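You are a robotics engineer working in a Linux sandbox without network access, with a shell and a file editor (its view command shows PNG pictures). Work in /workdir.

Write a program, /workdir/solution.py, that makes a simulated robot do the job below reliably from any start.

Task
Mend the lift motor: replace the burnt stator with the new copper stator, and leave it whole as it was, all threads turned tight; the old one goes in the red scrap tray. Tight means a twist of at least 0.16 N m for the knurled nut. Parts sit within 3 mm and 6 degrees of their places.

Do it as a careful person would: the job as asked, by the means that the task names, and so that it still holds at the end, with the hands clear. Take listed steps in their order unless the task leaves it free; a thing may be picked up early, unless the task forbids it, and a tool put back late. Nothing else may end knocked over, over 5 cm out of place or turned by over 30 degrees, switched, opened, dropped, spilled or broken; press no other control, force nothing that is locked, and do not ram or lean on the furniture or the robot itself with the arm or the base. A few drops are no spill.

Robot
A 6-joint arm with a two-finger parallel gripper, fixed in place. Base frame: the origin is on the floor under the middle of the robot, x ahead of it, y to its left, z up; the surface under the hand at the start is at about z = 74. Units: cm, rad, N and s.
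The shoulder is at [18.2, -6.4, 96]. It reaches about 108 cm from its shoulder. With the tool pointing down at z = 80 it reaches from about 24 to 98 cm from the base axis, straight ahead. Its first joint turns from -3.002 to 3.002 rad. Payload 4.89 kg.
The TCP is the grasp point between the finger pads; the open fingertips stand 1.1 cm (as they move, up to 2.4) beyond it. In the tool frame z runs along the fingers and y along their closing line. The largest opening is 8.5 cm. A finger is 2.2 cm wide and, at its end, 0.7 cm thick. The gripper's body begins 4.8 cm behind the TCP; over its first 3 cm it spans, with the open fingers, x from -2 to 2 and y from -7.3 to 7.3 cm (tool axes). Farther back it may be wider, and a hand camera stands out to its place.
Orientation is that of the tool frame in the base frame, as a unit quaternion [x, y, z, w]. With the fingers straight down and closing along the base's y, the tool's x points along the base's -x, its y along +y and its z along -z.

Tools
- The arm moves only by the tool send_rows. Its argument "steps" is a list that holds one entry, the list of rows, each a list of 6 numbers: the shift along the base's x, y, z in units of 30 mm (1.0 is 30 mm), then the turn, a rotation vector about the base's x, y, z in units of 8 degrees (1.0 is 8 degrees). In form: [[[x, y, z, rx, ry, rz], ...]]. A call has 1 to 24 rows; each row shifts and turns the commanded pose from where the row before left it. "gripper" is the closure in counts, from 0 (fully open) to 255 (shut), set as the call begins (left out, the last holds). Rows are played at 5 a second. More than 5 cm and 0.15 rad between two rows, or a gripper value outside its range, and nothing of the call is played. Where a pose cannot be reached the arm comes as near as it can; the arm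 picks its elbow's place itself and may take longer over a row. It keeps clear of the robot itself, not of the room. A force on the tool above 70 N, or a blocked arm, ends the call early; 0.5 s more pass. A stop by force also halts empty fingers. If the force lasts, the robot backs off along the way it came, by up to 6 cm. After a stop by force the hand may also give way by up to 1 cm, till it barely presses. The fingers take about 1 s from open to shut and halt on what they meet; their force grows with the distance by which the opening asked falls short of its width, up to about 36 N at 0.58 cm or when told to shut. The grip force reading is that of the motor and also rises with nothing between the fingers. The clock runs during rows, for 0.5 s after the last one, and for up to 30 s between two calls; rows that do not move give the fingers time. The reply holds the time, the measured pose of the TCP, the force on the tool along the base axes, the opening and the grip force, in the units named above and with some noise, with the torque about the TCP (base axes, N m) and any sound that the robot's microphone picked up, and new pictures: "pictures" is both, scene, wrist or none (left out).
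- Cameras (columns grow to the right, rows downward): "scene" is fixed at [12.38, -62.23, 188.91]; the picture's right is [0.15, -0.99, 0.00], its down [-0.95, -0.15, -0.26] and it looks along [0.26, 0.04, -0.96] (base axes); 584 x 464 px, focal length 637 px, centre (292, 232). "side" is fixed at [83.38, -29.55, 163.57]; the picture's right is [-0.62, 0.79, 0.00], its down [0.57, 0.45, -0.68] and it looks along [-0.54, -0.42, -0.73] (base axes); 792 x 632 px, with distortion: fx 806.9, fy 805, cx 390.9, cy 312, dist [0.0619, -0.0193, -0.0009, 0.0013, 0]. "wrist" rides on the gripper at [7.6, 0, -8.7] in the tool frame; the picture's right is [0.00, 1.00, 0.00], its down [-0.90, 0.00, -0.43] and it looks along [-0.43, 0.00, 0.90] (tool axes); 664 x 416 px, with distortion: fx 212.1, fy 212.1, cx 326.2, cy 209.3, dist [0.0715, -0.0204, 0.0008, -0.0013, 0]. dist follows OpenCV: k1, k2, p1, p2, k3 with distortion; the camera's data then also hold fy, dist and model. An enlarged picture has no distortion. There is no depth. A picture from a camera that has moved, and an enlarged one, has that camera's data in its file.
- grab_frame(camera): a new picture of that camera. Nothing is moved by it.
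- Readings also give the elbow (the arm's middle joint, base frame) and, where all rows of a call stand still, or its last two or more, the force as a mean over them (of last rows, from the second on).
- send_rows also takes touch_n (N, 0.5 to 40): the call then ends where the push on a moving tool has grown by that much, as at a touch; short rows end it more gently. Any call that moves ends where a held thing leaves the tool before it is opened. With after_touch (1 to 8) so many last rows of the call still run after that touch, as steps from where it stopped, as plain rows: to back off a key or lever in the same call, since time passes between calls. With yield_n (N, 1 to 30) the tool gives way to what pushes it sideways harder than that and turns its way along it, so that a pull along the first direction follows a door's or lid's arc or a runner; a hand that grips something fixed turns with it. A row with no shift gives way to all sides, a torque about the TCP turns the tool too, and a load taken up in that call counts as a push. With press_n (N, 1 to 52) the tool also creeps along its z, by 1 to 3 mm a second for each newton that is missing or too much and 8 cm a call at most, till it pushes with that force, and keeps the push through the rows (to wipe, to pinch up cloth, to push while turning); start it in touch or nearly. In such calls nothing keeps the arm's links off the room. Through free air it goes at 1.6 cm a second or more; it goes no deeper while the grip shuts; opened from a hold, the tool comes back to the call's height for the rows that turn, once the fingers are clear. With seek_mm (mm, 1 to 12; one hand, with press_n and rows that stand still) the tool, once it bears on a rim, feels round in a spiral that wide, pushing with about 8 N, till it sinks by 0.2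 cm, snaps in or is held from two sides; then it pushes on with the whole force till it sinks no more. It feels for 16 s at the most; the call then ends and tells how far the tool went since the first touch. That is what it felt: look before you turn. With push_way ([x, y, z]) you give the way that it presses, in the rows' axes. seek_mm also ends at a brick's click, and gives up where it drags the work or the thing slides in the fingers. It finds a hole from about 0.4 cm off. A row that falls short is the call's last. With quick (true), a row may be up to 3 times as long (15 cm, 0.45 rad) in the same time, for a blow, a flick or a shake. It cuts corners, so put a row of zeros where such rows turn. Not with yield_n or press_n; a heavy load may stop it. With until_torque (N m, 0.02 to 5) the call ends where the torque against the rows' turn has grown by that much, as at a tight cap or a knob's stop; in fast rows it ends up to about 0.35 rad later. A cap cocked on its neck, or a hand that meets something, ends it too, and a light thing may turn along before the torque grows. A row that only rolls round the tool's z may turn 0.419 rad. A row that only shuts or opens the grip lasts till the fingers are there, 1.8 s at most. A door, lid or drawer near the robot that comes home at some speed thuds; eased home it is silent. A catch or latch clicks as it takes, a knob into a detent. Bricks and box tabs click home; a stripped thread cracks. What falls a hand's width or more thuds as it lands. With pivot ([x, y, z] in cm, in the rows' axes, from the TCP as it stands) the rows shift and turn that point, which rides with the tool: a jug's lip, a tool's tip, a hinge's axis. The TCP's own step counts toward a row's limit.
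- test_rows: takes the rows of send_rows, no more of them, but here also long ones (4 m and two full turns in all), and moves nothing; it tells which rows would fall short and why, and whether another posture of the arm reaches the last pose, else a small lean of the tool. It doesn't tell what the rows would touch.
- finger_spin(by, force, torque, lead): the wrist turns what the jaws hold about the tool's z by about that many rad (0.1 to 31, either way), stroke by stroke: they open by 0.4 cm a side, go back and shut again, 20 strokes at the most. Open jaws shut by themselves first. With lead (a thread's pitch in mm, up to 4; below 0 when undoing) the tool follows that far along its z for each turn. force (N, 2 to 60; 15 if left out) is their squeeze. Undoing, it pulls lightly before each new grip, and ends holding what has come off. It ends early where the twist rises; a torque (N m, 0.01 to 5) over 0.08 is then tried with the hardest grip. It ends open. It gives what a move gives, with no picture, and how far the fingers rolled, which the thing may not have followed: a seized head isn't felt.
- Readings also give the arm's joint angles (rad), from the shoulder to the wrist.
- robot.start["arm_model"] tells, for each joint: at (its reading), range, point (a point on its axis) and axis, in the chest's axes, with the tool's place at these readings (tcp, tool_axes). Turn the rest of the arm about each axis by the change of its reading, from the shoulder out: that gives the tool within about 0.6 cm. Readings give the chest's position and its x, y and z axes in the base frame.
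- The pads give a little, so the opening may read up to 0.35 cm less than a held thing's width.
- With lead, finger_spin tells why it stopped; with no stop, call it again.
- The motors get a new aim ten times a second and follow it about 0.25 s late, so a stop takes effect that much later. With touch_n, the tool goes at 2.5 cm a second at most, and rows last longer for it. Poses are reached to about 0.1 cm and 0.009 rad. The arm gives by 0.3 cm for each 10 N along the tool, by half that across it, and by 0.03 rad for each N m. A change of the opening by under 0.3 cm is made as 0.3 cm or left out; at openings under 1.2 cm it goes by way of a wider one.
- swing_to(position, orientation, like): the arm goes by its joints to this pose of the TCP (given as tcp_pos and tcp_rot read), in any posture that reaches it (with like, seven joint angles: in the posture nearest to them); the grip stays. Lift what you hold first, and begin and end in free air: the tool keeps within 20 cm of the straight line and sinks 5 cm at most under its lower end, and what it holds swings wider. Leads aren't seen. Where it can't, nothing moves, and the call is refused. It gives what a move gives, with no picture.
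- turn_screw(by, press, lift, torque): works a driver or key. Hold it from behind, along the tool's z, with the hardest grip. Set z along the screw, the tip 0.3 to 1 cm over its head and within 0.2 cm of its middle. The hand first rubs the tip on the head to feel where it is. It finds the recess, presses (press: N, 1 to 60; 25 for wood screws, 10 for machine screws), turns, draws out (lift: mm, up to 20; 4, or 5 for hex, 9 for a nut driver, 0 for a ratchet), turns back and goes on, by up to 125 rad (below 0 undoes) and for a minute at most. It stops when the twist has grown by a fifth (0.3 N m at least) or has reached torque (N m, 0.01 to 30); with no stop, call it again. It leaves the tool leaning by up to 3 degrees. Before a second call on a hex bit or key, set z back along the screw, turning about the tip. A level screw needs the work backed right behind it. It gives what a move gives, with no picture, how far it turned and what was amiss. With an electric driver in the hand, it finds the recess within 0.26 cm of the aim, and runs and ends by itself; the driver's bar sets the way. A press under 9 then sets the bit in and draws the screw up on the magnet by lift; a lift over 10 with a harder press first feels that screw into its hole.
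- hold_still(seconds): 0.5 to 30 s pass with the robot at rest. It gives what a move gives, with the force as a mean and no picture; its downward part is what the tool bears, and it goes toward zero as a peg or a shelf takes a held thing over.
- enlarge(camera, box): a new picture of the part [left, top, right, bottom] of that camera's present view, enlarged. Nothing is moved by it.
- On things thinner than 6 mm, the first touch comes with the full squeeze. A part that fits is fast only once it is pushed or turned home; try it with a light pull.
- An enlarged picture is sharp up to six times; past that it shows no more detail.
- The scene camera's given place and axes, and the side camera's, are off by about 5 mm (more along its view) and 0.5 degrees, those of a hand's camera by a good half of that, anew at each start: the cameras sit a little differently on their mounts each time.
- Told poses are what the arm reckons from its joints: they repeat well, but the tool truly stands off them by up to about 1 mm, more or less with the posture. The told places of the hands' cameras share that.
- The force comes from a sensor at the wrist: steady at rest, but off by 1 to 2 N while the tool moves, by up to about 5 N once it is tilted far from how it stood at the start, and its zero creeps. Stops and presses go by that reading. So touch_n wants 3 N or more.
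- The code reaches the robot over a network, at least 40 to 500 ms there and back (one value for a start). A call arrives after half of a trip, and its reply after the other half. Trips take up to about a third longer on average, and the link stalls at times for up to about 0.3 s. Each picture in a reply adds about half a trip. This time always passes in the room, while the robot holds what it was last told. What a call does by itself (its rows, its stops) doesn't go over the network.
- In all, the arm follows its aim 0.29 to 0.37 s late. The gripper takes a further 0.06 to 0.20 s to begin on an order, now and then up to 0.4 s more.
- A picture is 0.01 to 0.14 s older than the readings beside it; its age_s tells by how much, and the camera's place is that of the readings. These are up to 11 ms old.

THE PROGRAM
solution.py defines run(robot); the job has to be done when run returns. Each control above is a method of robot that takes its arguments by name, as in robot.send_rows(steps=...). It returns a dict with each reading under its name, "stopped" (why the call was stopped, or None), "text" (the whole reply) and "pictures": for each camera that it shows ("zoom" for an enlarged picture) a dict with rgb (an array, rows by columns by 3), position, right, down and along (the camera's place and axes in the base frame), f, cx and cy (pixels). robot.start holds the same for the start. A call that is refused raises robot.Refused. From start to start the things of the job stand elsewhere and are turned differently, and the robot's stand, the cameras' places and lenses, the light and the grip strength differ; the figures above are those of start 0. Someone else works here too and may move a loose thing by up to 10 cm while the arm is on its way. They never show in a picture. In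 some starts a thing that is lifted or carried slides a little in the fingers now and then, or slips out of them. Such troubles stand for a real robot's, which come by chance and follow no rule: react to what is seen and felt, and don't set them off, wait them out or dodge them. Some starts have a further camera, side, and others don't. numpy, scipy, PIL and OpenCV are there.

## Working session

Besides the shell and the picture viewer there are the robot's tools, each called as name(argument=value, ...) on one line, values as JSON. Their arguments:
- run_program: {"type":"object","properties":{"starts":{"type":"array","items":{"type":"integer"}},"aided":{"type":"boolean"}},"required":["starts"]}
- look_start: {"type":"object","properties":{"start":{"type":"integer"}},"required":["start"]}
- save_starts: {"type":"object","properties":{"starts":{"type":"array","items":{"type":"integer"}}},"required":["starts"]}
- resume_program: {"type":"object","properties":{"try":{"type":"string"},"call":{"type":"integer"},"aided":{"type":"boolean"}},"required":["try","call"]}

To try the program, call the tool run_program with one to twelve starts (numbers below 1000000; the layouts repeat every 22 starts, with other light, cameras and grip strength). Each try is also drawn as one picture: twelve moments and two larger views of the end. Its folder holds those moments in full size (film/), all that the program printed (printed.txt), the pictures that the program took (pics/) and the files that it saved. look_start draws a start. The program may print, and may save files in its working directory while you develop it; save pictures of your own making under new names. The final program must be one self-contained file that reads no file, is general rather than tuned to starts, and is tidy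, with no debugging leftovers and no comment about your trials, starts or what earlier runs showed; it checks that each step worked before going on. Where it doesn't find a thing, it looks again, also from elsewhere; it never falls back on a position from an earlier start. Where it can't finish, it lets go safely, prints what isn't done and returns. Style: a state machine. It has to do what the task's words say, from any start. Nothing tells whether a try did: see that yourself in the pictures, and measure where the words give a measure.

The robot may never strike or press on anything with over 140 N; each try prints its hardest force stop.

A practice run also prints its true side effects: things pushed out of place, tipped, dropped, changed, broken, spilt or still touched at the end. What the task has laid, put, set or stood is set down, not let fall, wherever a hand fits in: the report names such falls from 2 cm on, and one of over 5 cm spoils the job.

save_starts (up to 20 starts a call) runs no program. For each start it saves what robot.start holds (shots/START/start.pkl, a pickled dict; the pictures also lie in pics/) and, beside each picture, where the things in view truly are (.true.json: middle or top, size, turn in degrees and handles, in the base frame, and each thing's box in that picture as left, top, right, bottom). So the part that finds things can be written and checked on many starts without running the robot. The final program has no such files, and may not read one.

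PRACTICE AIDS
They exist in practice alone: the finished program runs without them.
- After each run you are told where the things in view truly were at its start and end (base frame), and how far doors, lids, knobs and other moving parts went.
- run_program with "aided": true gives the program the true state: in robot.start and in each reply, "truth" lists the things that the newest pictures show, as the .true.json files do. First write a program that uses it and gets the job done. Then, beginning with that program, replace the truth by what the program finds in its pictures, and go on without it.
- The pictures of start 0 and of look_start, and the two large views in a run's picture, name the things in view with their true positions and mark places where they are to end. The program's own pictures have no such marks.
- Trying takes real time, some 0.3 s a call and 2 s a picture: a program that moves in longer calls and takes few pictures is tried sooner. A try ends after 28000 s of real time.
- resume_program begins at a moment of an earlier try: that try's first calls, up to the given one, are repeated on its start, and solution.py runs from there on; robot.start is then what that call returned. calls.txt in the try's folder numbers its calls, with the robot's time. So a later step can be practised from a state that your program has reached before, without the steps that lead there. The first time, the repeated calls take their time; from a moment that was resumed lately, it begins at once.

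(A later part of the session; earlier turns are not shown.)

run_program(starts=[1,3,4,8,11,16,18,19], aided=true)

```text
start 1: the program ran to its end; ended at 577 s after 142 calls; force stops 0; side effects: none; picture: runs/011_start1/film.png
truly, at the start (base frame, cm): copper stator middle [60.9, -58.9, 75.0], turned -165.0 degrees; motor bell middle [48.0, -65.5, 80.5], turned 180.0 degrees; lift propeller middle [48.0, -65.5, 82.9], turned 180.0 degrees; knurled nut middle [48.0, -65.5, 84.7], turned 180.0 degrees; red scrap tray top [27.9, -59.7, 74.4], turned -164.0 degrees
truly, at the end (base frame, cm): copper stator middle [47.9, -65.5, 79.6], turned 16.0 degrees; motor bell middle [48.0, -65.5, 80.5], turned 180.0 degrees; lift propeller middle [48.0, -65.5, 82.9], turned 180.0 degrees; knurled nut middle [48.0, -65.5, 84.7], turned -168.0 degrees; burnt stator middle [27.9, -59.7, 75.4], turned -180.0 degrees; red scrap tray top [27.9, -59.7, 74.4], turned -164.0 degrees; leaflet middle [52.9, -88.4, 87.3], turned -179.0 degrees; scrap tray middle [27.9, -59.7, 75.2], turned -164.0 degrees
] w 7.25 
110 send  t 372.7 [47.85, -34.28, 91.0] F [0.4, 0.4, -0.1] w 4.45 
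111 send  t 374.2 [47.89, -34.36, 83.38] F [0.2, 0.5, 0.3] w 4.45 
113 send  t 378.0 [47.9, -34.38, 76.39] F [0.5, 0.6, 0.4] w 4.45 
114 send grip t 379.9 [47.9, -34.38, 76.42] F [0.3, 0.8, 1.0] w 2.41 
   REL grasp lift propeller [-0.   -0.02  1.72] 180.0 0 [47.9, -34.4, 74.7]
116 send  t 383.2 [47.89, -34.33, 90.49] F [0.5, 0.5, -0.7] w 2.41 
   REL lifted lift propeller [-0.01  0.03  1.69] 180.0 0 [47.9, -34.3, 88.8]
118 send  t 387.3 [48.0, -65.36, 90.52] F [0.3, 0.7, 0.2] w 2.41 
   REL carried lift propeller [-0.09 -0.04  1.72] 180.0 0 [48.1, -65.4, 88.8]
120 send  t 388.5 [47.93, -65.4, 88.36] F [0.5, 0.8, -0.1] w 2.41 
121 send  t 391.6 [47.93, -65.49, 84.62] F [0.8, 0.1, 1.2] w 2.41 stopped in row 11: the force on the tool changed by as much as was asked; the commanded po
   REL mounted lift propeller [-0.06 -0.01  1.72] 180.0 0 [48.0, -65.5, 82.9]
122 send grip t 393.0 [47.94, -65.35, 84.62] F [0.5, 0.6, 0.2] w 3.89 
123 send  t 394.3 [48.02, -65.37, 91.03] F [0.0, 0.5, -0.4] w 3.89 
125 send  t 395.6 [48.0, -65.38, 91.0] F [0.1, 0.4, -0.2] w 3.89 
126 send  t 397.9 [54.01, -44.5, 91.0] F [0.4, 0.3, 0.2] w 4.96 
127 send  t 399.3 [54.0, -44.5, 84.02] F [0.3, 0.7, 0.3] w 4.96 
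129 send  t 403.0 [53.99, -44.54, 77.02] F [0.2, 0.4, 0.3] w 4.96 
130 send grip t 404.9 [53.98, -44.54, 77.03] F [0.2, 0.7, 0.3] w 2.97 
   REL grasp knurled nut [-0.02  0.04  1.93] -173.0 0 [54.0, -44.5, 75.1]
132 send  t 408.3 [53.94, -44.44, 90.43] F [0.3, 1.2, -0.7] w 2.97 
   REL lifted knurled nut [-0.06  0.04  1.93] -173.0 0 [54.0, -44.4, 88.5]
134 send  t 411.4 [48.02, -65.52, 90.4] F [0.6, 0.7, -0.4] w 2.97 
   REL carried knurled nut [-0.09  0.03  1.9 ] -173.0 0 [48.1, -65.5, 88.5]
136 send  t 412.5 [47.95, -65.47, 88.86] F [0.4, 0.6, -0.1] w 2.97 
137 send  t 414.4 [47.93, -65.51, 87.41] F [0.4, 0.3, 1.2] w 2.97 stopped in row 5: the force on the tool changed by as much as was asked; the commanded pos
   REL mounted knurled nut [-0.08  0.02  1.91] -173.0 0 [48.0, -65.5, 85.5]
138 fing  t 482.1 [47.99, -65.56, 87.06] F [0.2, 0.9, -0.2] w 4.45  fingers rolled: 19.548 strokes: 7
139 fing  t 548.2 [47.92, -65.47, 86.89] F [0.1, 0.8, -0.3] w 4.4  fingers rolled: 15.708 strokes: 6
140 fing  t 575.5 [47.98, -65.54, 86.9] F [0.2, 1.4, -0.4] w 4.4 the twist at the wrist rose to the torque asked for fingers rolled: 2.548 strokes: 3
141 send  t 576.9 [47.96, -65.5, 92.99] F [0.4, 1.5, -0.3] w 4.4

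start 3: the program ran to its end; ended at 615 s after 151 calls; force stops 0; side effects: none; picture: runs/011_start3/film.png
truly, at the start (base frame, cm): copper stator middle [51.9, -63.6, 75.0], turned -51.0 degrees; motor bell middle [38.0, -65.5, 80.5], turned 180.0 degrees; lift propeller middle [38.0, -65.5, 82.9], turned 180.0 degrees; knurled nut middle [38.0, -65.5, 84.7], turned 180.0 degrees; red scrap tray top [20.0, -58.8, 74.4], turned -165.0 degrees; scrap tray middle [20.0, -58.8, 75.2], turned -165.0 degrees
truly, at the end (base frame, cm): copper stator middle [38.0, -65.6, 79.6], turned 129.0 degrees; motor bell middle [38.0, -65.5, 80.5], turned -179.0 degrees; lift propeller middle [38.0, -65.5, 82.9], turned 180.0 degrees; knurled nut middle [38.0, -65.5, 84.7], turned -48.0 degrees; burnt stator middle [20.0, -58.9, 75.4], turned 180.0 degrees; red scrap tray top [20.0, -58.8, 74.4], turned -165.0 degrees; leaflet middle [48.9, -87.5, 87.3], turned -164.0 degrees; scrap tray middle [20.0, -58.8, 75.2], turned -165.0 degrees
34.45, 91.02] F [-0.3, -0.6, -0.6] w 4.45 
120 send  t 395.1 [38.01, -34.44, 83.39] F [-0.4, -0.2, 0.2] w 4.45 
122 send  t 398.8 [38.03, -34.42, 76.36] F [-0.4, -0.2, 0.3] w 4.45 
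123 send grip t 400.8 [38.03, -34.43, 76.41] F [0.1, -0.8, 1.5] w 2.41 
   REL grasp lift propeller [0.03 0.03 1.71] 180.0 0 [38.0, -34.4, 74.7]
125 send  t 404.2 [38.01, -34.39, 90.51] F [-0.3, -0.3, -1.2] w 2.41 
   REL lifted lift propeller [ 0.01 -0.01  1.71] 180.0 0 [38.0, -34.4, 88.8]
127 send  t 408.3 [37.96, -65.44, 90.56] F [-0.1, -0.2, -0.4] w 2.41 
   REL carried lift propeller [-0.04  0.04  1.76] 180.0 0 [38.0, -65.4, 88.8]
129 send  t 409.5 [37.91, -65.47, 88.39] F [-0.1, -0.5, -0.3] w 2.41 
130 send  t 412.7 [37.99, -65.48, 84.61] F [-0.3, -0.4, 0.8] w 2.41 stopped in row 11: the force on the tool changed by as much as was asked; the commanded po
   REL mounted lift propeller [-0.01 -0.02  1.71] 180.0 0 [38.0, -65.5, 82.9]
131 send grip t 413.9 [37.99, -65.49, 84.62] F [-0.4, -0.3, 0.5] w 3.89 
132 send  t 415.3 [38.0, -65.49, 91.0] F [-0.2, -0.5, -0.4] w 3.89 
134 send  t 416.4 [38.0, -65.5, 90.98] F [-0.1, -0.5, -0.6] w 3.89 
135 send  t 418.8 [43.94, -44.49, 90.96] F [-0.2, -0.5, 0.1] w 5.01 
136 send  t 420.2 [44.0, -44.56, 84.04] F [-0.5, -0.4, 0.3] w 5.01 
138 send  t 424.0 [43.99, -44.56, 77.02] F [-0.7, 0.1, 0.2] w 5.01 
139 send grip t 425.9 [43.99, -44.56, 77.02] F [-0.7, -0.1, 0.3] w 3.0 
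   REL grasp knurled nut [-0.01  0.06  1.92] -180.0 0 [44.0, -44.5, 75.1]
141 send  t 429.3 [44.0, -44.52, 90.44] F [-0.5, 0.1, -0.9] w 3.0 
   REL lifted knurled nut [-0.    0.02  1.84] -180.0 0 [44.0, -44.5, 88.6]
143 send  t 432.4 [37.91, -65.59, 90.46] F [-0.2, -0.1, -0.4] w 3.0 
   REL carried knurled nut [-0.09 -0.01  1.96] -180.0 0 [38.0, -65.6, 88.5]
145 send  t 433.6 [37.84, -65.5, 88.96] F [0.0, -0.3, -0.1] w 3.0 
146 send  t 435.5 [37.9, -65.56, 87.86] F [0.1, 0.1, 0.2] w 3.0 stopped in row 6: the force on the tool changed by as much as was asked; the commanded pos
   REL mounted knurled nut [-0.   -0.04  1.96] 180.0 0 [37.9, -65.6, 85.9]
147 fing  t 504.4 [37.99, -65.49, 87.46] F [-0.3, -0.3, -0.4] w 4.48  fingers rolled: 19.722 strokes: 7
148 fing  t 573.2 [38.01, -65.5, 87.29] F [-0.8, -0.2, 0.1] w 4.48  fingers rolled: 15.708 strokes: 6
149 fing  t 613.2 [38.05, -65.51, 87.23] F [-0.6, 0.1, -0.2] w 4.48 the twist at the wrist rose to the torque asked for fingers rolled: 5.288 strokes: 4
150 send  t 614.6 [37.99, -65.55, 92.95] F [-0.5, 0.4, -0.7] w 4.48

start 4: the program ran to its end; ended at 601 s after 142 calls; force stops 0; side effects: none; picture: runs/011_start4/film.png
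truly, at the start (base frame, cm): copper stator middle [61.0, -56.2, 75.0], turned 172.0 degrees; motor bell middle [43.0, -65.5, 80.5], turned 180.0 degrees; lift propeller middle [43.0, -65.5, 82.9], turned 180.0 degrees; knurled nut middle [43.0, -65.5, 84.7], turned 180.0 degrees; red scrap tray top [26.6, -59.0, 74.4], turned -175.0 degrees; scrap tray middle [26.6, -59.0, 75.2], turned -175.0 degrees
truly, at the end (base frame, cm): copper stator middle [43.0, -65.5, 79.6], turned -7.0 degrees; motor bell middle [42.9, -65.5, 80.5], turned -180.0 degrees; lift propeller middle [43.0, -65.5, 82.9], turned -180.0 degrees; knurled nut middle [43.0, -65.5, 84.7], turned -36.0 degrees; burnt stator middle [26.6, -59.0, 75.4], turned -180.0 degrees; red scrap tray top [26.6, -59.0, 74.4], turned -175.0 degrees; scrap tray middle [26.6, -59.0, 75.2], turned -175.0 degrees; leaflet middle [34.7, -94.1, 87.3], turned 174.0 degrees
] w 7.24 
110 send  t 375.5 [43.07, -34.49, 90.96] F [-0.5, 0.2, 0.0] w 4.44 
111 send  t 377.1 [43.11, -34.5, 83.37] F [-0.6, 0.5, -0.1] w 4.44 
113 send  t 380.9 [43.1, -34.5, 76.38] F [0.1, -0.3, 0.2] w 4.44 
114 send grip t 382.9 [43.11, -34.51, 76.42] F [0.2, -0.3, 1.4] w 2.4 
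   REL grasp lift propeller [0.01 0.01 1.72] 180.0 0 [43.1, -34.5, 74.7]
116 send  t 386.3 [43.04, -34.4, 90.5] F [-0.1, 0.4, -0.9] w 2.4 
   REL lifted lift propeller [0.04 0.   1.7 ] -180.0 0 [43.0, -34.4, 88.8]
118 send  t 390.5 [42.91, -65.57, 90.54] F [0.2, 0.0, -0.9] w 2.4 
   REL carried lift propeller [0.01 0.07 1.74] 180.0 0 [42.9, -65.5, 88.8]
120 send  t 391.7 [42.97, -65.52, 88.37] F [-0.7, 0.0, 0.0] w 2.4 
121 send  t 395.0 [42.98, -65.54, 84.62] F [-0.7, 0.1, 0.5] w 2.4 stopped in row 11: the force on the tool changed by as much as was asked; the commanded po
   REL mounted lift propeller [-0.02  0.04  1.72] -180.0 0 [43.0, -65.5, 82.9]
122 send grip t 396.3 [42.98, -65.54, 84.62] F [-0.7, -0.3, 0.2] w 3.88 
123 send  t 397.7 [42.98, -65.52, 90.98] F [0.0, -0.4, -0.7] w 3.88 
125 send  t 398.9 [42.98, -65.53, 90.96] F [0.2, -0.1, -0.7] w 3.88 
126 send  t 401.3 [49.05, -44.42, 90.99] F [-0.2, 0.0, -0.2] w 4.96 
127 send  t 402.7 [49.06, -44.42, 84.01] F [-0.1, 0.6, 0.1] w 4.96 
129 send  t 406.5 [49.08, -44.47, 77.06] F [0.5, 0.7, 0.5] w 4.96 
130 send grip t 408.4 [49.08, -44.47, 77.07] F [0.5, 0.7, 0.6] w 3.0 
   REL grasp knurled nut [-0.02  0.06  1.97] -176.0 0 [49.1, -44.4, 75.1]
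132 send  t 411.9 [49.05, -44.41, 90.44] F [0.0, 0.6, -0.7] w 3.0 
   REL lifted knurled nut [0.05 0.   1.94] -176.0 0 [49.0, -44.4, 88.5]
134 send  t 415.1 [42.95, -65.55, 90.45] F [0.2, 0.4, -0.5] w 3.0 
   REL carried knurled nut [0.05 0.05 1.95] -176.0 0 [42.9, -65.5, 88.5]
136 send  t 416.3 [43.05, -65.58, 88.97] F [0.0, -0.1, 0.1] w 3.0 
137 send  t 418.1 [43.03, -65.63, 87.93] F [0.1, 0.3, 0.2] w 3.0 stopped in row 6: the force on the tool changed by as much as was asked; the commanded pos
   REL mounted knurled nut [0.03 0.03 1.93] -176.0 0 [43.0, -65.6, 86.0]
138 fing  t 486.3 [43.08, -65.53, 87.65] F [-0.2, 0.5, -0.8] w 4.44  fingers rolled: 19.548 strokes: 7
139 fing  t 551.4 [42.99, -65.51, 87.31] F [-0.2, 0.0, -0.5] w 4.4  fingers rolled: 15.708 strokes: 6
140 fing  t 599.1 [42.98, -65.52, 87.15] F [0.0, 0.4, -0.1] w 4.4 the twist at the wrist rose to the torque asked for fingers rolled: 6.301 strokes: 5
141 send  t 600.5 [43.0, -65.46, 93.01] F [-0.5, -0.3, -0.4] w 4.4

start 8: the program ran to its end; ended at 582 s after 142 calls; force stops 0; side effects: none; picture: runs/011_start8/film.png
truly, at the start (base frame, cm): copper stator middle [60.9, -54.4, 75.0], turned 121.0 degrees; motor bell middle [48.0, -65.5, 80.5], turned 180.0 degrees; lift propeller middle [48.0, -65.5, 82.9], turned 180.0 degrees; knurled nut middle [48.0, -65.5, 84.7], turned 180.0 degrees; red scrap tray top [36.2, -57.4, 74.4], turned -143.0 degrees; scrap tray middle [36.2, -57.4, 75.2], turned -143.0 degrees
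truly, at the end (base frame, cm): copper stator middle [48.0, -65.5, 79.6], turned -59.0 degrees; motor bell middle [48.0, -65.5, 80.5], turned 180.0 degrees; lift propeller middle [48.0, -65.5, 82.9], turned 180.0 degrees; knurled nut middle [48.0, -65.5, 84.7], turned -173.0 degrees; burnt stator middle [36.1, -57.5, 75.4], turned 180.0 degrees; red scrap tray top [36.2, -57.4, 74.4], turned -143.0 degrees; scrap tray middle [36.2, -57.4, 75.2], turned -143.0 degrees; leaflet middle [46.9, -89.4, 87.3], turned 175.0 degrees
t 377.6 [47.97, -34.42, 90.98] F [-0.4, -0.4, 0.2] w 4.45 
111 send  t 379.1 [47.97, -34.45, 83.34] F [0.2, 0.2, 0.1] w 4.45 
113 send  t 383.1 [47.98, -34.44, 76.34] F [-1.0, -0.7, 0.6] w 4.45 
114 send grip t 385.1 [47.98, -34.44, 76.37] F [-0.3, -0.7, 2.6] w 2.4 
   REL grasp lift propeller [-0.02  0.03  1.67] 180.0 0 [48.0, -34.4, 74.7]
116 send  t 388.6 [47.94, -34.37, 90.47] F [-0.3, -0.1, 0.0] w 2.4 
   REL lifted lift propeller [-0.06 -0.04  1.67] 180.0 0 [48.0, -34.4, 88.8]
118 send  t 392.9 [47.95, -65.49, 90.52] F [-0.6, -0.4, 0.9] w 2.4 
   REL carried lift propeller [-0.05 -0.01  1.62] 180.0 0 [48.0, -65.5, 88.9]
120 send  t 394.2 [47.93, -65.46, 88.25] F [0.4, 0.2, 0.7] w 2.4 
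121 send  t 397.4 [47.94, -65.47, 84.56] F [-0.7, -0.6, 0.6] w 2.4 stopped in row 11: the force on the tool changed by as much as was asked; the commanded po
   REL mounted lift propeller [-0.06 -0.03  1.66] 180.0 0 [48.0, -65.5, 82.9]
122 send grip t 398.8 [47.94, -65.47, 84.55] F [-0.8, -0.6, 0.2] w 3.87 
123 send  t 400.2 [47.96, -65.49, 91.04] F [0.1, -0.3, 0.2] w 3.87 
125 send  t 401.5 [47.96, -65.49, 91.0] F [0.1, -0.2, 0.3] w 3.87 
126 send  t 403.9 [54.2, -44.56, 90.98] F [-0.6, -0.3, 0.9] w 4.99 
127 send  t 405.3 [54.13, -44.57, 84.0] F [0.9, -0.6, 0.2] w 4.99 
129 send  t 409.1 [54.11, -44.58, 77.02] F [0.0, 0.1, 0.7] w 4.99 
130 send grip t 411.1 [54.11, -44.58, 77.04] F [-0.1, 0.3, 1.0] w 2.94 
   REL grasp knurled nut [ 0.01 -0.02  1.94] -173.0 0 [54.1, -44.6, 75.1]
132 send  t 414.6 [54.1, -44.6, 90.44] F [-0.2, -0.7, -0.3] w 2.94 
   REL lifted knurled nut [ 0.1  -0.01  1.94] -173.0 0 [54.0, -44.6, 88.5]
134 send  t 418.0 [48.07, -65.48, 90.4] F [0.4, -0.5, 0.8] w 2.94 
   REL carried knurled nut [ 0.07 -0.02  1.9 ] -173.0 0 [48.0, -65.5, 88.5]
136 send  t 419.3 [48.1, -65.43, 88.91] F [0.0, 0.8, 0.8] w 2.94 
137 send  t 421.4 [48.05, -65.51, 87.4] F [0.0, -0.6, 1.4] w 2.94 stopped in row 6: the force on the tool changed by as much as was asked; the commanded pos
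   REL mounted knurled nut [0.05 0.01 1.9 ] -171.0 0 [48.0, -65.5, 85.5]
138 fing  t 489.0 [47.96, -65.46, 87.13] F [0.5, -0.1, 0.4] w 4.45  fingers rolled: 19.548 strokes: 7
139 fing  t 554.6 [47.97, -65.51, 86.89] F [0.2, 0.0, -0.6] w 4.42  fingers rolled: 15.708 strokes: 6
140 fing  t 580.2 [47.94, -65.56, 86.87] F [-0.7, -0.4, 0.0] w 4.45 the twist at the wrist rose to the torque asked for fingers rolled: 2.269 strokes: 3
141 send  t 581.6 [48.05, -65.46, 92.94] F [-0.2, 0.0, -1.0] w 4.45

start 11: the program ran to its end; ended at 628 s after 148 calls; force stops 0; side effects: none; picture: runs/011_start11/film.png
truly, at the start (base frame, cm): copper stator middle [34.2, -70.4, 75.0], turned -35.0 degrees; motor bell middle [43.0, -70.5, 80.5], turned 180.0 degrees; lift propeller middle [43.0, -70.5, 82.9], turned 180.0 degrees; knurled nut middle [43.0, -70.5, 84.7], turned 180.0 degrees; red scrap tray top [21.0, -76.7, 74.4], turned 157.0 degrees
truly, at the end (base frame, cm): copper stator middle [43.0, -70.5, 79.6], turned -34.0 degrees; motor bell middle [43.0, -70.5, 80.5], turned -180.0 degrees; lift propeller middle [43.0, -70.6, 82.9], turned 179.0 degrees; knurled nut middle [43.0, -70.5, 84.7], turned -178.0 degrees; red scrap tray top [21.0, -76.7, 74.4], turned 157.0 degrees; scrap tray middle [21.0, -76.7, 75.2], turned 157.0 degrees; leaflet middle [48.8, -100.4, 87.3], turned -178.0 degrees
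2.91, -39.49, 90.95] F [0.1, -1.2, -0.8] w 4.44 
117 send  t 406.1 [43.0, -39.47, 83.36] F [-0.4, -1.0, -0.2] w 4.44 
119 send  t 410.2 [43.02, -39.53, 76.35] F [-0.5, -0.9, 0.0] w 4.44 
120 send grip t 412.4 [43.01, -39.53, 76.39] F [0.5, -0.8, 0.9] w 2.41 
   REL grasp lift propeller [0.01 0.03 1.69] 180.0 0 [43.0, -39.5, 74.7]
122 send  t 416.2 [42.97, -39.5, 90.48] F [-0.5, -0.6, -0.4] w 2.41 
   REL lifted lift propeller [-0.03 -0.01  1.68] 180.0 0 [43.0, -39.5, 88.8]
124 send  t 420.8 [42.98, -70.57, 90.49] F [-0.6, 0.0, -0.4] w 2.41 
   REL carried lift propeller [-0.03 -0.03  1.69] 179.0 0 [43.0, -70.6, 88.8]
126 send  t 422.3 [43.01, -70.55, 88.29] F [-0.1, -1.3, -0.8] w 2.41 
127 send  t 425.8 [43.0, -70.53, 84.58] F [0.0, -0.6, 0.5] w 2.41 stopped in row 11: the force on the tool changed by as much as was asked; the commanded po
   REL mounted lift propeller [-0.01 -0.07  1.68] 179.0 0 [43.0, -70.6, 82.9]
128 send grip t 427.1 [43.0, -70.53, 84.58] F [0.2, -0.3, 0.2] w 3.89 
129 send  t 428.7 [42.99, -70.48, 90.98] F [0.1, 0.0, -1.4] w 3.89 
131 send  t 430.5 [43.0, -70.49, 90.97] F [0.5, -0.4, -0.8] w 3.89 
132 send  t 433.1 [49.08, -49.57, 90.97] F [0.4, -0.5, 0.1] w 5.0 
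133 send  t 434.6 [49.03, -49.58, 84.0] F [0.1, -0.4, -0.8] w 5.0 
135 send  t 438.8 [49.07, -49.6, 77.04] F [-0.5, -0.8, -0.4] w 5.0 
136 send grip t 440.9 [49.07, -49.6, 77.05] F [-0.4, -1.2, -0.2] w 3.0 
   REL grasp knurled nut [-0.03 -0.    1.95] -177.0 0 [49.1, -49.6, 75.1]
138 send  t 444.6 [49.02, -49.58, 90.51] F [0.5, -0.6, 0.3] w 3.0 
   REL lifted knurled nut [ 0.02 -0.02  1.91] -177.0 0 [49.0, -49.6, 88.6]
140 send  t 448.2 [43.01, -70.56, 90.46] F [-0.3, -0.6, -0.6] w 3.0 
   REL carried knurled nut [ 0.01 -0.04  1.96] -177.0 0 [43.0, -70.6, 88.5]
142 send  t 449.8 [43.02, -70.51, 88.92] F [0.0, -0.7, -0.3] w 3.0 
143 send  t 451.9 [43.04, -70.5, 87.43] F [-0.2, -0.2, 0.4] w 3.0 stopped in row 5: the force on the tool changed by as much as was asked; the commanded pos
   REL mounted knurled nut [ 0.04 -0.    1.93] -177.0 0 [43.0, -70.5, 85.5]
144 fing  t 522.0 [42.95, -70.46, 87.17] F [0.8, -0.7, -0.6] w 4.48  fingers rolled: 19.548 strokes: 7
145 fing  t 589.7 [43.02, -70.52, 86.94] F [0.3, -1.0, -0.1] w 4.48  fingers rolled: 15.708 strokes: 6
146 fing  t 625.5 [42.96, -70.53, 86.93] F [0.1, -1.3, -0.2] w 4.48 the twist at the wrist rose to the torque asked for fingers rolled: 2.199 strokes: 4
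147 send  t 627.1 [42.93, -70.46, 93.0] F [0.4, -0.6, -0.3] w 4.48

start 16: the program ran to its end; ended at 631 s after 142 calls; force stops 0; side effects: none; picture: runs/011_start16/film.png
truly, at the start (base frame, cm): copper stator middle [66.1, -60.7, 75.0], turned -40.0 degrees; motor bell middle [53.0, -65.5, 80.5], turned 180.0 degrees; lift propeller middle [53.0, -65.5, 82.9], turned 180.0 degrees; knurled nut middle [53.0, -65.5, 84.7], turned 180.0 degrees; red scrap tray top [27.9, -65.9, 74.4], turned 159.0 degrees
truly, at the end (base frame, cm): copper stator middle [53.0, -65.5, 79.6], turned 140.0 degrees; motor bell middle [53.0, -65.6, 80.5], turned 180.0 degrees; lift propeller middle [52.9, -65.5, 82.9], turned 180.0 degrees; knurled nut middle [53.0, -65.5, 84.7], turned -173.0 degrees; burnt stator middle [27.9, -65.9, 75.4], turned -180.0 degrees; red scrap tray top [27.9, -65.9, 74.4], turned 159.0 degrees; leaflet middle [43.2, -90.6, 87.3], turned -174.0 degrees; scrap tray middle [27.9, -65.9, 75.2], turned 159.0 degrees
1, -0.6] w 7.24 
109 send  t 413.1 [52.88, -65.48, 90.99] F [1.4, 1.0, -0.1] w 7.24 
110 send  t 416.4 [53.0, -34.45, 91.0] F [1.4, 0.3, 0.4] w 4.45 
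111 send  t 418.3 [52.99, -34.43, 83.32] F [1.2, 0.6, 0.2] w 4.45 
113 send  t 422.9 [53.02, -34.48, 76.39] F [1.0, 0.3, 0.6] w 4.45 
114 send grip t 425.4 [53.02, -34.48, 76.42] F [1.2, 0.5, 1.0] w 2.41 
   REL grasp lift propeller [ 0.02 -0.02  1.72] 180.0 0 [53.0, -34.5, 74.7]
116 send  t 429.8 [53.0, -34.42, 90.55] F [0.5, 0.2, -0.5] w 2.41 
   REL lifted lift propeller [-0.   -0.08  1.75] 180.0 0 [53.0, -34.5, 88.8]
118 send  t 434.7 [53.0, -65.53, 90.56] F [0.9, -0.2, -0.9] w 2.41 
   REL carried lift propeller [-0.   -0.07  1.86] 180.0 0 [53.0, -65.6, 88.7]
120 send  t 436.8 [52.99, -65.43, 88.45] F [0.3, 0.7, -0.1] w 2.41 
121 send  t 440.1 [52.99, -65.45, 84.6] F [0.5, 1.5, 5.8] w 2.41 
   REL mounted lift propeller [-0.01 -0.05  1.7 ] 180.0 0 [53.0, -65.5, 82.9]
122 send grip t 442.2 [52.99, -65.45, 84.6] F [0.7, 0.0, 0.2] w 3.88 
123 send  t 443.9 [53.0, -65.52, 90.95] F [0.1, 1.0, -0.8] w 3.88 
125 send  t 445.9 [52.99, -65.5, 90.94] F [0.2, 0.9, -0.9] w 3.88 
126 send  t 448.6 [59.05, -44.65, 90.97] F [0.2, 1.1, 0.1] w 4.96 
127 send  t 450.4 [59.06, -44.67, 84.06] F [0.6, 0.4, -0.4] w 4.96 
129 send  t 455.0 [59.06, -44.66, 77.0] F [0.4, 1.0, 1.1] w 4.96 
130 send grip t 457.3 [59.04, -44.63, 77.01] F [1.8, 0.4, -0.3] w 2.96 
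   REL grasp knurled nut [ 0.04 -0.08  1.91] -172.0 0 [59.0, -44.7, 75.1]
132 send  t 461.7 [59.03, -44.61, 90.41] F [1.3, -0.6, -1.3] w 2.96 
   REL lifted knurled nut [ 0.03 -0.1   1.91] -172.0 0 [59.0, -44.7, 88.5]
134 send  t 465.6 [52.97, -65.54, 90.42] F [0.2, 0.7, -0.5] w 2.96 
   REL carried knurled nut [ 0.08 -0.06  1.92] -172.0 0 [52.9, -65.6, 88.5]
136 send  t 467.6 [53.08, -65.47, 88.94] F [0.3, -0.1, -0.6] w 2.96 
137 send  t 470.1 [53.03, -65.46, 87.42] F [0.7, -0.5, 0.1] w 2.96 stopped in row 6: the force on the tool changed by as much as was asked; the commanded pos
   REL mounted knurled nut [ 0.04 -0.03  1.92] -171.0 0 [53.0, -65.5, 85.5]
138 fing  t 537.6 [53.03, -65.46, 87.07] F [0.1, 0.3, 0.0] w 4.39  fingers rolled: 19.373 strokes: 7
139 fing  t 602.3 [53.08, -65.48, 86.84] F [0.7, -0.4, -1.1] w 4.39  fingers rolled: 15.708 strokes: 6
140 fing  t 627.9 [53.02, -65.49, 86.75] F [0.6, 0.4, -0.5] w 4.39 the twist at the wrist rose to the torque asked for fingers rolled: 2.269 strokes: 3
141 send  t 629.6 [53.02, -65.47, 92.99] F [0.5, -0.4, -1.6] w 4.39

start 18: the program ran to its end; ended at 592 s after 153 calls; force stops 0; side effects: none; picture: runs/011_start18/film.png
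truly, at the start (base frame, cm): copper stator middle [58.9, -65.1, 75.0], turned -159.0 degrees; motor bell middle [48.0, -65.5, 80.5], turned 180.0 degrees; lift propeller middle [48.0, -65.5, 82.9], turned 180.0 degrees; knurled nut middle [48.0, -65.5, 84.7], turned 180.0 degrees; red scrap tray top [28.6, -59.0, 74.4], turned 170.0 degrees; blade carton middle [-2.0, -80.5, 77.0], turned 90.0 degrees; scrap tray middle [28.6, -59.0, 75.2], turned 170.0 degrees
truly, at the end (base frame, cm): 
7.2 [47.94, -34.42, 91.02] F [-0.8, 0.2, -0.1] w 4.4 
122 send  t 388.7 [48.0, -34.52, 83.31] F [-0.7, 0.2, -0.1] w 4.4 
124 send  t 392.3 [48.01, -34.5, 76.41] F [-0.6, -0.3, -0.1] w 4.4 
125 send grip t 394.2 [48.0, -34.49, 76.41] F [-0.4, -0.4, 0.4] w 2.4 
   REL grasp lift propeller [-0.   -0.02  1.71] 180.0 0 [48.0, -34.5, 74.7]
127 send  t 397.4 [48.0, -34.47, 90.53] F [-0.6, -0.2, -0.9] w 2.4 
   REL lifted lift propeller [0.   0.06 1.73] 180.0 0 [48.0, -34.4, 88.8]
129 send  t 401.4 [48.03, -65.52, 90.55] F [-0.2, 0.3, -0.7] w 2.4 
   REL carried lift propeller [0.02 0.02 1.55] -177.0 0 [48.0, -65.5, 89.0]
131 send  t 402.5 [48.02, -65.53, 88.14] F [-0.4, 0.1, -0.3] w 2.4 
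132 send  t 405.6 [48.01, -65.54, 84.4] F [0.2, -0.6, 0.4] w 2.4 stopped in row 11: the force on the tool changed by as much as was asked; the commanded po
   REL mounted lift propeller [0.   0.04 1.5 ] -177.0 0 [48.0, -65.5, 82.9]
133 send grip t 406.9 [48.01, -65.54, 84.4] F [-0.4, 0.0, 0.4] w 3.88 
134 send  t 408.2 [48.07, -65.49, 91.01] F [-0.4, 0.0, -0.5] w 3.88 
136 send  t 409.4 [48.07, -65.49, 90.98] F [-0.5, 0.0, -0.8] w 3.88 
137 send  t 411.7 [54.12, -44.52, 90.98] F [-0.6, -0.6, 0.0] w 4.96 
138 send  t 413.0 [54.11, -44.53, 84.08] F [0.1, -0.3, 0.2] w 4.96 
140 send  t 416.6 [54.11, -44.54, 77.0] F [-0.3, -0.2, 0.2] w 4.96 
141 send grip t 418.5 [54.13, -44.55, 77.08] F [0.1, -0.1, 1.2] w 3.0 
   REL grasp knurled nut [0.04 0.04 1.98] -115.0 180 [54.1, -44.5, 75.1]
143 send  t 421.7 [54.09, -44.5, 90.46] F [-0.3, 0.2, -1.0] w 3.0 
   REL lifted knurled nut [ 0.1  -0.01  1.96] -115.0 180 [54.0, -44.5, 88.5]
145 send  t 424.8 [48.03, -65.58, 90.46] F [0.0, -0.1, -1.2] w 2.92 
   REL carried knurled nut [ 0.03 -0.02  1.96] -108.0 180 [48.0, -65.6, 88.5]
147 send  t 425.7 [48.07, -65.58, 88.96] F [-0.1, -0.4, -0.1] w 2.92 
148 send  t 427.8 [48.04, -65.5, 87.5] F [-0.7, -0.2, 0.6] w 2.92 stopped in row 6: the force on the tool changed by as much as was asked; the commanded pos
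   REL mounted knurled nut [0.04 0.   2.  ] -108.0 180 [48.0, -65.5, 85.5]
149 fing  t 496.9 [48.04, -65.51, 87.11] F [-0.5, 0.2, -0.4] w 4.4  fingers rolled: 19.548 strokes: 7
150 fing  t 564.4 [48.01, -65.49, 86.73] F [-0.1, 0.4, -0.1] w 4.4  fingers rolled: 15.708 strokes: 6
151 fing  t 591.0 [48.02, -65.49, 86.7] F [-0.6, -0.4, -0.2] w 4.32 the twist at the wrist rose to the torque asked for fingers rolled: 2.217 strokes: 3
152 send  t 592.3 [47.98, -65.47, 93.07] F [-0.4, -0.1, -0.8] w 4.32

start 19: the program ran to its end; ended at 621 s after 142 calls; force stops 0; side effects: none; picture: runs/011_start19/film.png
truly, at the start (base frame, cm): copper stator middle [68.8, 54.6, 75.0], turned 60.0 degrees; motor bell middle [65.5, 43.0, 80.5], turned -90.0 degrees; lift propeller middle [65.5, 43.0, 82.9], turned -90.0 degrees; knurled nut middle [65.5, 43.0, 84.7], turned -90.0 degrees; red scrap tray top [64.6, 28.6, 74.4], turned -58.0 degrees; blade carton middle [80.5, -7.0, 77.0], turned -180.0 degrees; scrap tray middle [64.6, 28.6, 75.2], turned -58.0 degrees
truly, at the end (base frame, cm): copper stator middle [65.5, 43.0, 79.6], turned -120.0 degrees; motor bell middle [65.5, 43.0, 80.5], turned -90.0 degrees; lift propeller middle [65.4, 43.0, 82.9], turned -90.0 degrees; knurled nut middle [65.5, 43.0, 84.7], turned -81.0 degrees; burnt stator middle [64.7, 28.6, 75.4], turned -90.0 degrees; red scrap tray top [64.6, 28.6, 74.4], turned -58.0 degrees; scrap tray middle [64.6, 28.6, 75.2], turned -58.0 degrees; leaflet middle [92.4, 36.6, 87.3], turned -98.0 degrees
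48, 42.97, 91.0] F [0.2, 0.0, 0.1] w 7.23 
110 send  t 404.7 [34.48, 42.95, 90.99] F [0.5, 0.6, 0.8] w 4.46 
111 send  t 406.4 [34.5, 42.99, 83.36] F [0.2, 0.5, 0.6] w 4.46 
113 send  t 410.7 [34.42, 42.96, 76.36] F [0.4, 0.4, 0.3] w 4.46 
114 send grip t 412.9 [34.43, 42.96, 76.42] F [0.8, 0.5, 2.5] w 2.41 
   REL grasp lift propeller [-0.04 -0.08  1.72] -90.0 0 [34.5, 43.0, 74.7]
116 send  t 416.8 [34.41, 42.91, 90.5] F [-0.1, 0.3, 0.1] w 2.41 
   REL lifted lift propeller [-0.09 -0.1   1.7 ] -90.0 0 [34.5, 43.0, 88.8]
118 send  t 421.4 [65.48, 42.9, 90.5] F [-0.1, 0.2, 0.6] w 2.41 
   REL carried lift propeller [ 0.01 -0.12  1.8 ] -90.0 0 [65.6, 42.9, 88.7]
120 send  t 423.1 [65.34, 42.99, 88.42] F [-0.2, 0.5, 0.3] w 2.41 
121 send  t 426.6 [65.4, 42.99, 84.66] F [0.9, 0.5, 1.3] w 2.41 stopped in row 11: the force on the tool changed by as much as was asked; the commanded po
   REL mounted lift propeller [-0.   -0.1   1.76] -90.0 0 [65.5, 43.0, 82.9]
122 send grip t 428.2 [65.39, 43.0, 84.65] F [0.6, 0.4, 0.5] w 3.89 
123 send  t 429.9 [65.48, 42.94, 90.92] F [0.0, 0.4, 0.7] w 3.89 
125 send  t 431.5 [65.46, 42.96, 90.92] F [-0.2, 0.8, 0.4] w 3.89 
126 send  t 434.1 [44.58, 48.96, 90.97] F [0.3, 0.3, 0.5] w 4.95 
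127 send  t 435.7 [44.61, 48.99, 84.07] F [0.3, 0.7, 1.0] w 4.95 
129 send  t 440.0 [44.56, 48.98, 77.02] F [-0.2, 0.2, 0.5] w 4.95 
130 send grip t 442.2 [44.56, 48.97, 77.03] F [-0.3, 0.2, 0.7] w 3.0 
   REL grasp knurled nut [-0.04 -0.04  1.93] -87.0 0 [44.6, 49.0, 75.1]
132 send  t 446.0 [44.55, 48.95, 90.46] F [-0.2, 0.4, -0.5] w 3.0 
   REL lifted knurled nut [-0.06 -0.05  1.96] -87.0 0 [44.6, 49.0, 88.5]
134 send  t 449.6 [65.5, 43.04, 90.4] F [-0.5, 0.8, 0.3] w 3.0 
   REL carried knurled nut [ 0.04 -0.11  1.9 ] -87.0 0 [65.6, 43.0, 88.5]
136 send  t 451.3 [65.37, 43.09, 88.94] F [0.5, 0.0, 0.2] w 3.0 
137 send  t 453.5 [65.44, 43.01, 87.4] F [0.5, 0.5, 1.6] w 3.0 stopped in row 6: the force on the tool changed by as much as was asked; the commanded pos
   REL mounted knurled nut [ 0.01 -0.07  1.9 ] -86.0 0 [65.5, 43.0, 85.5]
138 fing  t 523.7 [65.45, 42.94, 87.08] F [-0.2, 0.6, 0.8] w 4.49  fingers rolled: 19.548 strokes: 7
139 fing  t 590.5 [65.48, 42.99, 86.79] F [-0.3, 0.2, 0.1] w 4.39  fingers rolled: 15.708 strokes: 6
140 fing  t 618.5 [65.45, 42.94, 86.76] F [0.2, 0.5, 0.2] w 4.39 the twist at the wrist rose to the torque asked for fingers rolled: 2.269 strokes: 3
141 send  t 620.1 [65.49, 42.97, 92.97] F [0.1, 0.6, 0.1] w 4.39
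```

```bash
cd /workdir; ls runs/011_start18; for s in 1 3 4 8 11 16 18 19; do echo "== $s"; grep -E "MOVED|TRAY|sought|seek|sound|left|slip|reach" runs/011_start$s/printed.txt | cut -c1-210; done; echo; grep -E "REL|fing" runs/011_start18/printed.txt | cut -c1-120 | head -40
```

```text
calls.txt
film
film.png
log.pkl
pics
printed.txt
solution.py
== 1
   TRAY [ 27.9 -59.7  74.4] {'name': 'red scrap tray', 'top': [27.9, -59.7, 74.4], 'size': [10.0, 10.0], 'yaw': -164.0}
== 3
   TRAY [ 20.  -58.8  74.4] {'name': 'red scrap tray', 'top': [20.0, -58.8, 74.4], 'size': [10.0, 10.0], 'yaw': -165.0}
100 send  t 364.1 [32.96, -44.47, 90.29] F [-0.3, -0.3, -0.4] w 0.17 stopped in row 12: the held thing left the tool; the commanded pose is now the measured on heard: thud
== 4
   TRAY [ 26.6 -59.   74.4] {'name': 'red scrap tray', 'top': [26.6, -59.0, 74.4], 'size': [10.0, 10.0], 'yaw': -175.0}
== 8
   TRAY [ 36.2 -57.4  74.4] {'name': 'red scrap tray', 'top': [36.2, -57.4, 74.4], 'size': [10.0, 10.0], 'yaw': -143.0}
== 11
   TRAY [ 21.  -76.7  74.4] {'name': 'red scrap tray', 'top': [21.0, -76.7, 74.4], 'size': [10.0, 10.0], 'yaw': 157.0}
== 16
   TRAY [ 27.9 -65.9  74.4] {'name': 'red scrap tray', 'top': [27.9, -65.9, 74.4], 'size': [10.0, 10.0], 'yaw': 159.0}
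== 18
22 send  t 233.6 [53.87, -45.18, 90.5] F [-0.5, -0.5, -0.2] w 0.0 stopped in row 11: the held thing left the tool; the commanded pose is now the measured on heard: thud
   TRAY [ 28.6 -59.   74.4] {'name': 'red scrap tray', 'top': [28.6, -59.0, 74.4], 'size': [10.0, 10.0], 'yaw': 170.0}
== 19
   TRAY [64.6 28.6 74.4] {'name': 'red scrap tray', 'top': [64.6, 28.6, 74.4], 'size': [10.0, 10.0], 'yaw': -58.0}

14 fing  t 94.4 [47.98, -65.51, 87.01] F [-0.5, 0.1, -0.4] w 4.44  fingers rolled: -15.184 strokes: 6
15 fing  t 159.9 [47.98, -65.52, 87.32] F [-0.1, 0.0, -0.2] w 4.44  fingers rolled: -12.566 strokes: 5
16 fing  t 223.2 [48.01, -65.51, 88.05] F [-0.6, 0.1, -0.7] w 2.92 it has come off its thread and is still held fingers 
   REL off knurled nut [ 0.01 -0.01  2.05] -26.0 1 [48.0, -65.5, 86.0]
   REL lifted knurled nut [0.06 0.03 2.09] -176.0 2 [48.0, -65.5, 88.4]
   REL carried knurled nut [-9.73 -2.1  15.49] -116.0 180 [55.7, -55.1, 75.1]
   REL grasp knurled nut [-0.03 -0.    1.95] -116.0 180 [55.7, -55.1, 75.1]
   REL lifted knurled nut [-0.04 -0.01  1.92] -116.0 180 [55.7, -55.1, 88.6]
   REL carried knurled nut [-0.01 -0.01  1.94] -116.0 179 [54.0, -44.5, 88.5]
   REL down knurled nut [-0.08 -0.02  1.95] -116.0 180 [54.1, -44.5, 75.1]
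   REL grasp lift propeller [-0.    0.02  1.64] 180.0 0 [48.0, -65.5, 82.9]
   REL lifted lift propeller [-0.01  0.    1.7 ] 180.0 0 [48.0, -65.5, 88.8]
   REL carried lift propeller [0.02 0.01 1.59] 180.0 0 [48.0, -34.4, 88.9]
   REL down lift propeller [-0.   -0.02  1.68] 180.0 0 [48.0, -34.5, 74.7]
   REL grasp motor bell [-0.01 -0.04  1.05] 180.0 0 [48.0, -65.5, 80.5]
   REL lifted motor bell [0.   0.02 1.05] 180.0 1 [48.0, -65.4, 89.4]
   REL carried motor bell [-0.01  0.06  0.99] 180.0 1 [43.1, -44.4, 89.5]
   REL down motor bell [ 0.02 -0.04  1.04] 180.0 0 [43.0, -44.5, 75.7]
   REL grasp burnt stator [-0.01  0.06  1.64] 180.0 0 [48.0, -65.5, 79.6]
   REL lifted burnt stator [-0.02  0.02  1.56] 180.0 0 [48.0, -65.5, 88.9]
   REL carried burnt stator [0.06 0.02 1.65] 180.0 0 [28.6, -59.0, 88.8]
   REL down burnt stator [-0.11 -0.04  1.62] 180.0 0 [28.7, -59.1, 75.4]
   REL grasp copper stator [ 0.06 -0.01  1.56] -159.0 0 [58.9, -65.2, 75.0]
   REL lifted copper stator [ 0.09 -0.04  1.49] -159.0 0 [58.9, -65.1, 89.0]
   REL carried copper stator [0.02 0.05 1.51] 21.0 0 [47.8, -65.6, 89.0]
   REL mounted copper stator [ 0.01 -0.01  1.56] 22.0 0 [48.0, -65.6, 79.6]
   REL grasp motor bell [0.02 0.03 1.08] 180.0 0 [43.0, -44.5, 75.7]
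   REL lifted motor bell [-0.02  0.05  1.12] 180.0 0 [43.0, -44.5, 89.4]
   REL carried motor bell [-0.04  0.01  1.09] 180.0 1 [48.0, -65.6, 89.4]
   REL mounted motor bell [ 0.02 -0.04  1.24] -175.0 0 [47.9, -65.6, 80.5]
   REL grasp lift propeller [-0.   -0.02  1.71] 180.0 0 [48.0, -34.5, 74.7]
   REL lifted lift propeller [0.   0.06 1.73] 180.0 0 [48.0, -34.4, 88.8]
   REL carried lift propeller [0.02 0.02 1.55] -177.0 0 [48.0, -65.5, 89.0]
   REL mounted lift propeller [0.   0.04 1.5 ] -177.0 0 [48.0, -65.5, 82.9]
   REL grasp knurled nut [0.04 0.04 1.98] -115.0 180 [54.1, -44.5, 75.1]
   REL lifted knurled nut [ 0.1  -0.01  1.96] -115.0 180 [54.0, -44.5, 88.5]
   REL carried knurled nut [ 0.03 -0.02  1.96] -108.0 180 [48.0, -65.6, 88.5]
   REL mounted knurled nut [0.04 0.   2.  ] -108.0 180 [48.0, -65.5, 85.5]
149 fing  t 496.9 [48.04, -65.51, 87.11] F [-0.5, 0.2, -0.4] w 4.4  fingers rolled: 19.548 strokes: 7
150 fing  t 564.4 [48.01, -65.49, 86.73] F [-0.1, 0.4, -0.1] w 4.4  fingers rolled: 15.708 strokes: 6
```

```bash
cd /workdir; grep -E -B7 -A14 "left the tool" runs/011_start3/printed.txt | cut -c1-120 | grep -E "REL|left"; python3 - <<'E'
import pickle,numpy as np
from scipy.spatial.transform import Rotation as Rot
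for s in (1,3,4,8,11,16,18,19):
    L=pickle.load(open(f'runs/011_start{s}/log.pkl','rb'))
    prev=None
    for e in L:
        r=e['r']
        if 'tcp_pos' not in r or r.get('gripper_force',0)<20: prev=None if 'tcp_pos' in r else prev; continue
        R=Rot.from_quat(r['tcp_rot'])
        for t in r['truth']:
            if 'centre' in t and np.linalg.norm(np.array(t['centre'])-r['tcp_pos'])<2.6 and abs(t['size'][1]-r['width'])<0.7:
                y=R.as_matrix()[:,1]; rel=R.inv().apply(np.array(t['centre'])-r['tcp_pos']); ry=(t['yaw']-np.degrees(np.arctan2(-y[0],y[1])))
                cur=(t['name'],rel,ry,t['tilt'])
                if prev and prev[0]==cur[0] and (np.abs(prev[1]-rel).max()>0.16 or abs((prev[2]-ry+180)%360-180)>2.5 or abs(prev[3]-cur[3])>1):
                    print(s,e['n'],t['name'],np.round(prev[1],2),np.round(rel,2),round((ry-prev[2]+180)%360-180),prev[3],cur[3],r['tcp_pos'][2],r['width'])
                prev=cur
L=pickle.load(open(f'runs/011_start11/log.pkl','rb'))
for e in L[-90:]:
    for t in e['r'].get('truth',[]):
        if t['name']=='burnt stator': last=(e['n'],t)
print(last)
E
grep -E "REL.*(burnt|copper)" runs/011_start11/printed.txt
```

```text
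   REL grasp motor bell [-0.02  0.01  1.04] -180.0 0 [33.0, -44.5, 75.7]
100 send  t 364.1 [32.96, -44.47, 90.29] F [-0.3, -0.3, -0.4] w 0.17 stopped in row 12: the held thing left the tool; th
   REL lifted motor bell [ 0.27  0.27 14.59] -179.0 0 [32.6, -44.2, 75.7]
   REL grasp motor bell [ 0.01 -0.03  1.1 ] -179.0 0 [32.6, -44.2, 75.7]
   REL lifted motor bell [-0.01  0.02  1.13] -179.0 0 [32.6, -44.1, 89.3]
   REL carried motor bell [0.01 0.04 1.06] -179.0 0 [38.0, -65.5, 89.4]
   REL mounted motor bell [0.01 0.04 1.08] -179.0 0 [38.0, -65.5, 80.5]
1 69 burnt stator [0.05 0.02 1.65] [0.01 0.03 2.1 ] 1 0 0 90.5 4.56
18 116 motor bell [-0.05 -0.04  1.13] [ 0.02 -0.04  1.24] 5 1 0 81.74 5.68
18 129 lift propeller [0.   0.06 1.73] [0.02 0.02 1.55] 3 0 0 90.55 2.4
18 145 knurled nut [ 0.1  -0.01  1.96] [ 0.03 -0.02  1.96] 7 180 180 90.46 2.92
19 19 knurled nut [ 0.11 -0.11  2.01] [-0.1   0.03  1.99] 1 1 1 90.49 2.97
(77, {'name': 'burnt stator', 'centre': [21.0, -76.8, 75.4], 'size': [4.6, 4.6, 2.0], 'yaw': 180.0, 'tilt': 0, 'foot_top_z': [74.4, 76.4]})
   REL grasp burnt stator [ 0.08 -0.    1.61] 180.0 0 [43.0, -70.5, 79.6]
   REL lifted burnt stator [ 0.02 -0.    1.61] -180.0 0 [43.0, -70.5, 88.9]
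   REL carried burnt stator [ 0.06 -0.05  1.62] -180.0 0 [21.0, -76.8, 88.9]
   REL down burnt stator [0.08 0.01 1.6 ] 180.0 0 [21.0, -76.8, 75.4]
   REL grasp copper stator [3.15 0.46 3.39] -35.0 0 [31.0, -70.0, 75.0]
   REL grasp copper stator [ 0.01 -0.04  1.56] -34.0 0 [31.0, -69.9, 75.0]
   REL lifted copper stator [ 0.01 -0.03  1.62] -34.0 0 [31.0, -69.9, 88.9]
   REL carried copper stator [ 0.08 -0.05  1.62] -34.0 0 [42.9, -70.5, 88.9]
   REL mounted copper stator [ 0.08 -0.02  1.55] -34.0 0 [43.0, -70.5, 79.6]
```

```bash
cd /workdir; python3 - <<'E'
import pickle,numpy as np
L=pickle.load(open(f'runs/011_start11/log.pkl','rb'))
for e in L[74:88]:
    r=e['r']; t=[t for t in r.get('truth',[]) if t['name']=='copper stator']
    print(e['n'],e['tag'],r.get('time_s'),r.get('tcp_pos'),r.get('contact_force'),r.get('width'),(r.get('stopped') or '')[:30],t and (t[0]['centre'],t[0]['yaw']))
E
```

```text
74  327.0 [20.97, -76.64, 89.03] [-0.1, -0.6, -0.4] 6.1  ([34.2, -70.4, 75.0], -35.0)
75  328.1 [20.98, -76.65, 89.01] [0.3, -1.1, -0.7] 6.1  ([34.2, -70.4, 75.0], -35.0)
76  330.1 [34.15, -70.41, 88.98] [-0.1, -0.6, -0.4] 6.62  ([34.2, -70.4, 75.0], -35.0)
77  331.6 [34.17, -70.44, 83.58] [-0.4, -1.2, -0.2] 6.59  ([34.2, -70.4, 75.0], -35.0)
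78 look copper stator None None None None  ([34.2, -70.4, 75.0], -35.0)
79  335.9 [34.13, -70.43, 77.7] [-0.4, -1.2, 1.2] 6.62 stopped in row 5: the force on ([31.0, -66.6, 75.0], -35.0)
80 grip 338.6 [34.17, -70.45, 78.37] [-0.1, 0.7, 12.9] 0.0  ([31.0, -70.0, 75.0], -35.0)
81 held copper stator None None None None  ([31.0, -70.0, 75.0], -35.0)
82 grip 342.1 [34.16, -70.45, 78.34] [0.2, -1.6, -0.5] 8.51  ([31.0, -69.9, 75.0], -34.0)
83  344.0 [34.16, -70.37, 88.92] [0.5, -0.9, -0.7] 8.51  ([31.0, -69.9, 75.0], -34.0)
84  345.4 [31.06, -69.88, 89.04] [0.3, -0.8, -1.0] 6.59  ([31.0, -69.9, 75.0], -34.0)
85  346.9 [31.02, -69.85, 83.55] [-0.1, -1.0, 0.2] 6.59  ([31.0, -69.9, 75.0], -34.0)
86 look copper stator None None None None  ([31.0, -69.9, 75.0], -34.0)
87  351.1 [31.01, -69.85, 76.53] [0.1, -0.6, -0.2] 6.59  ([31.0, -69.9, 75.0], -34.0)
```

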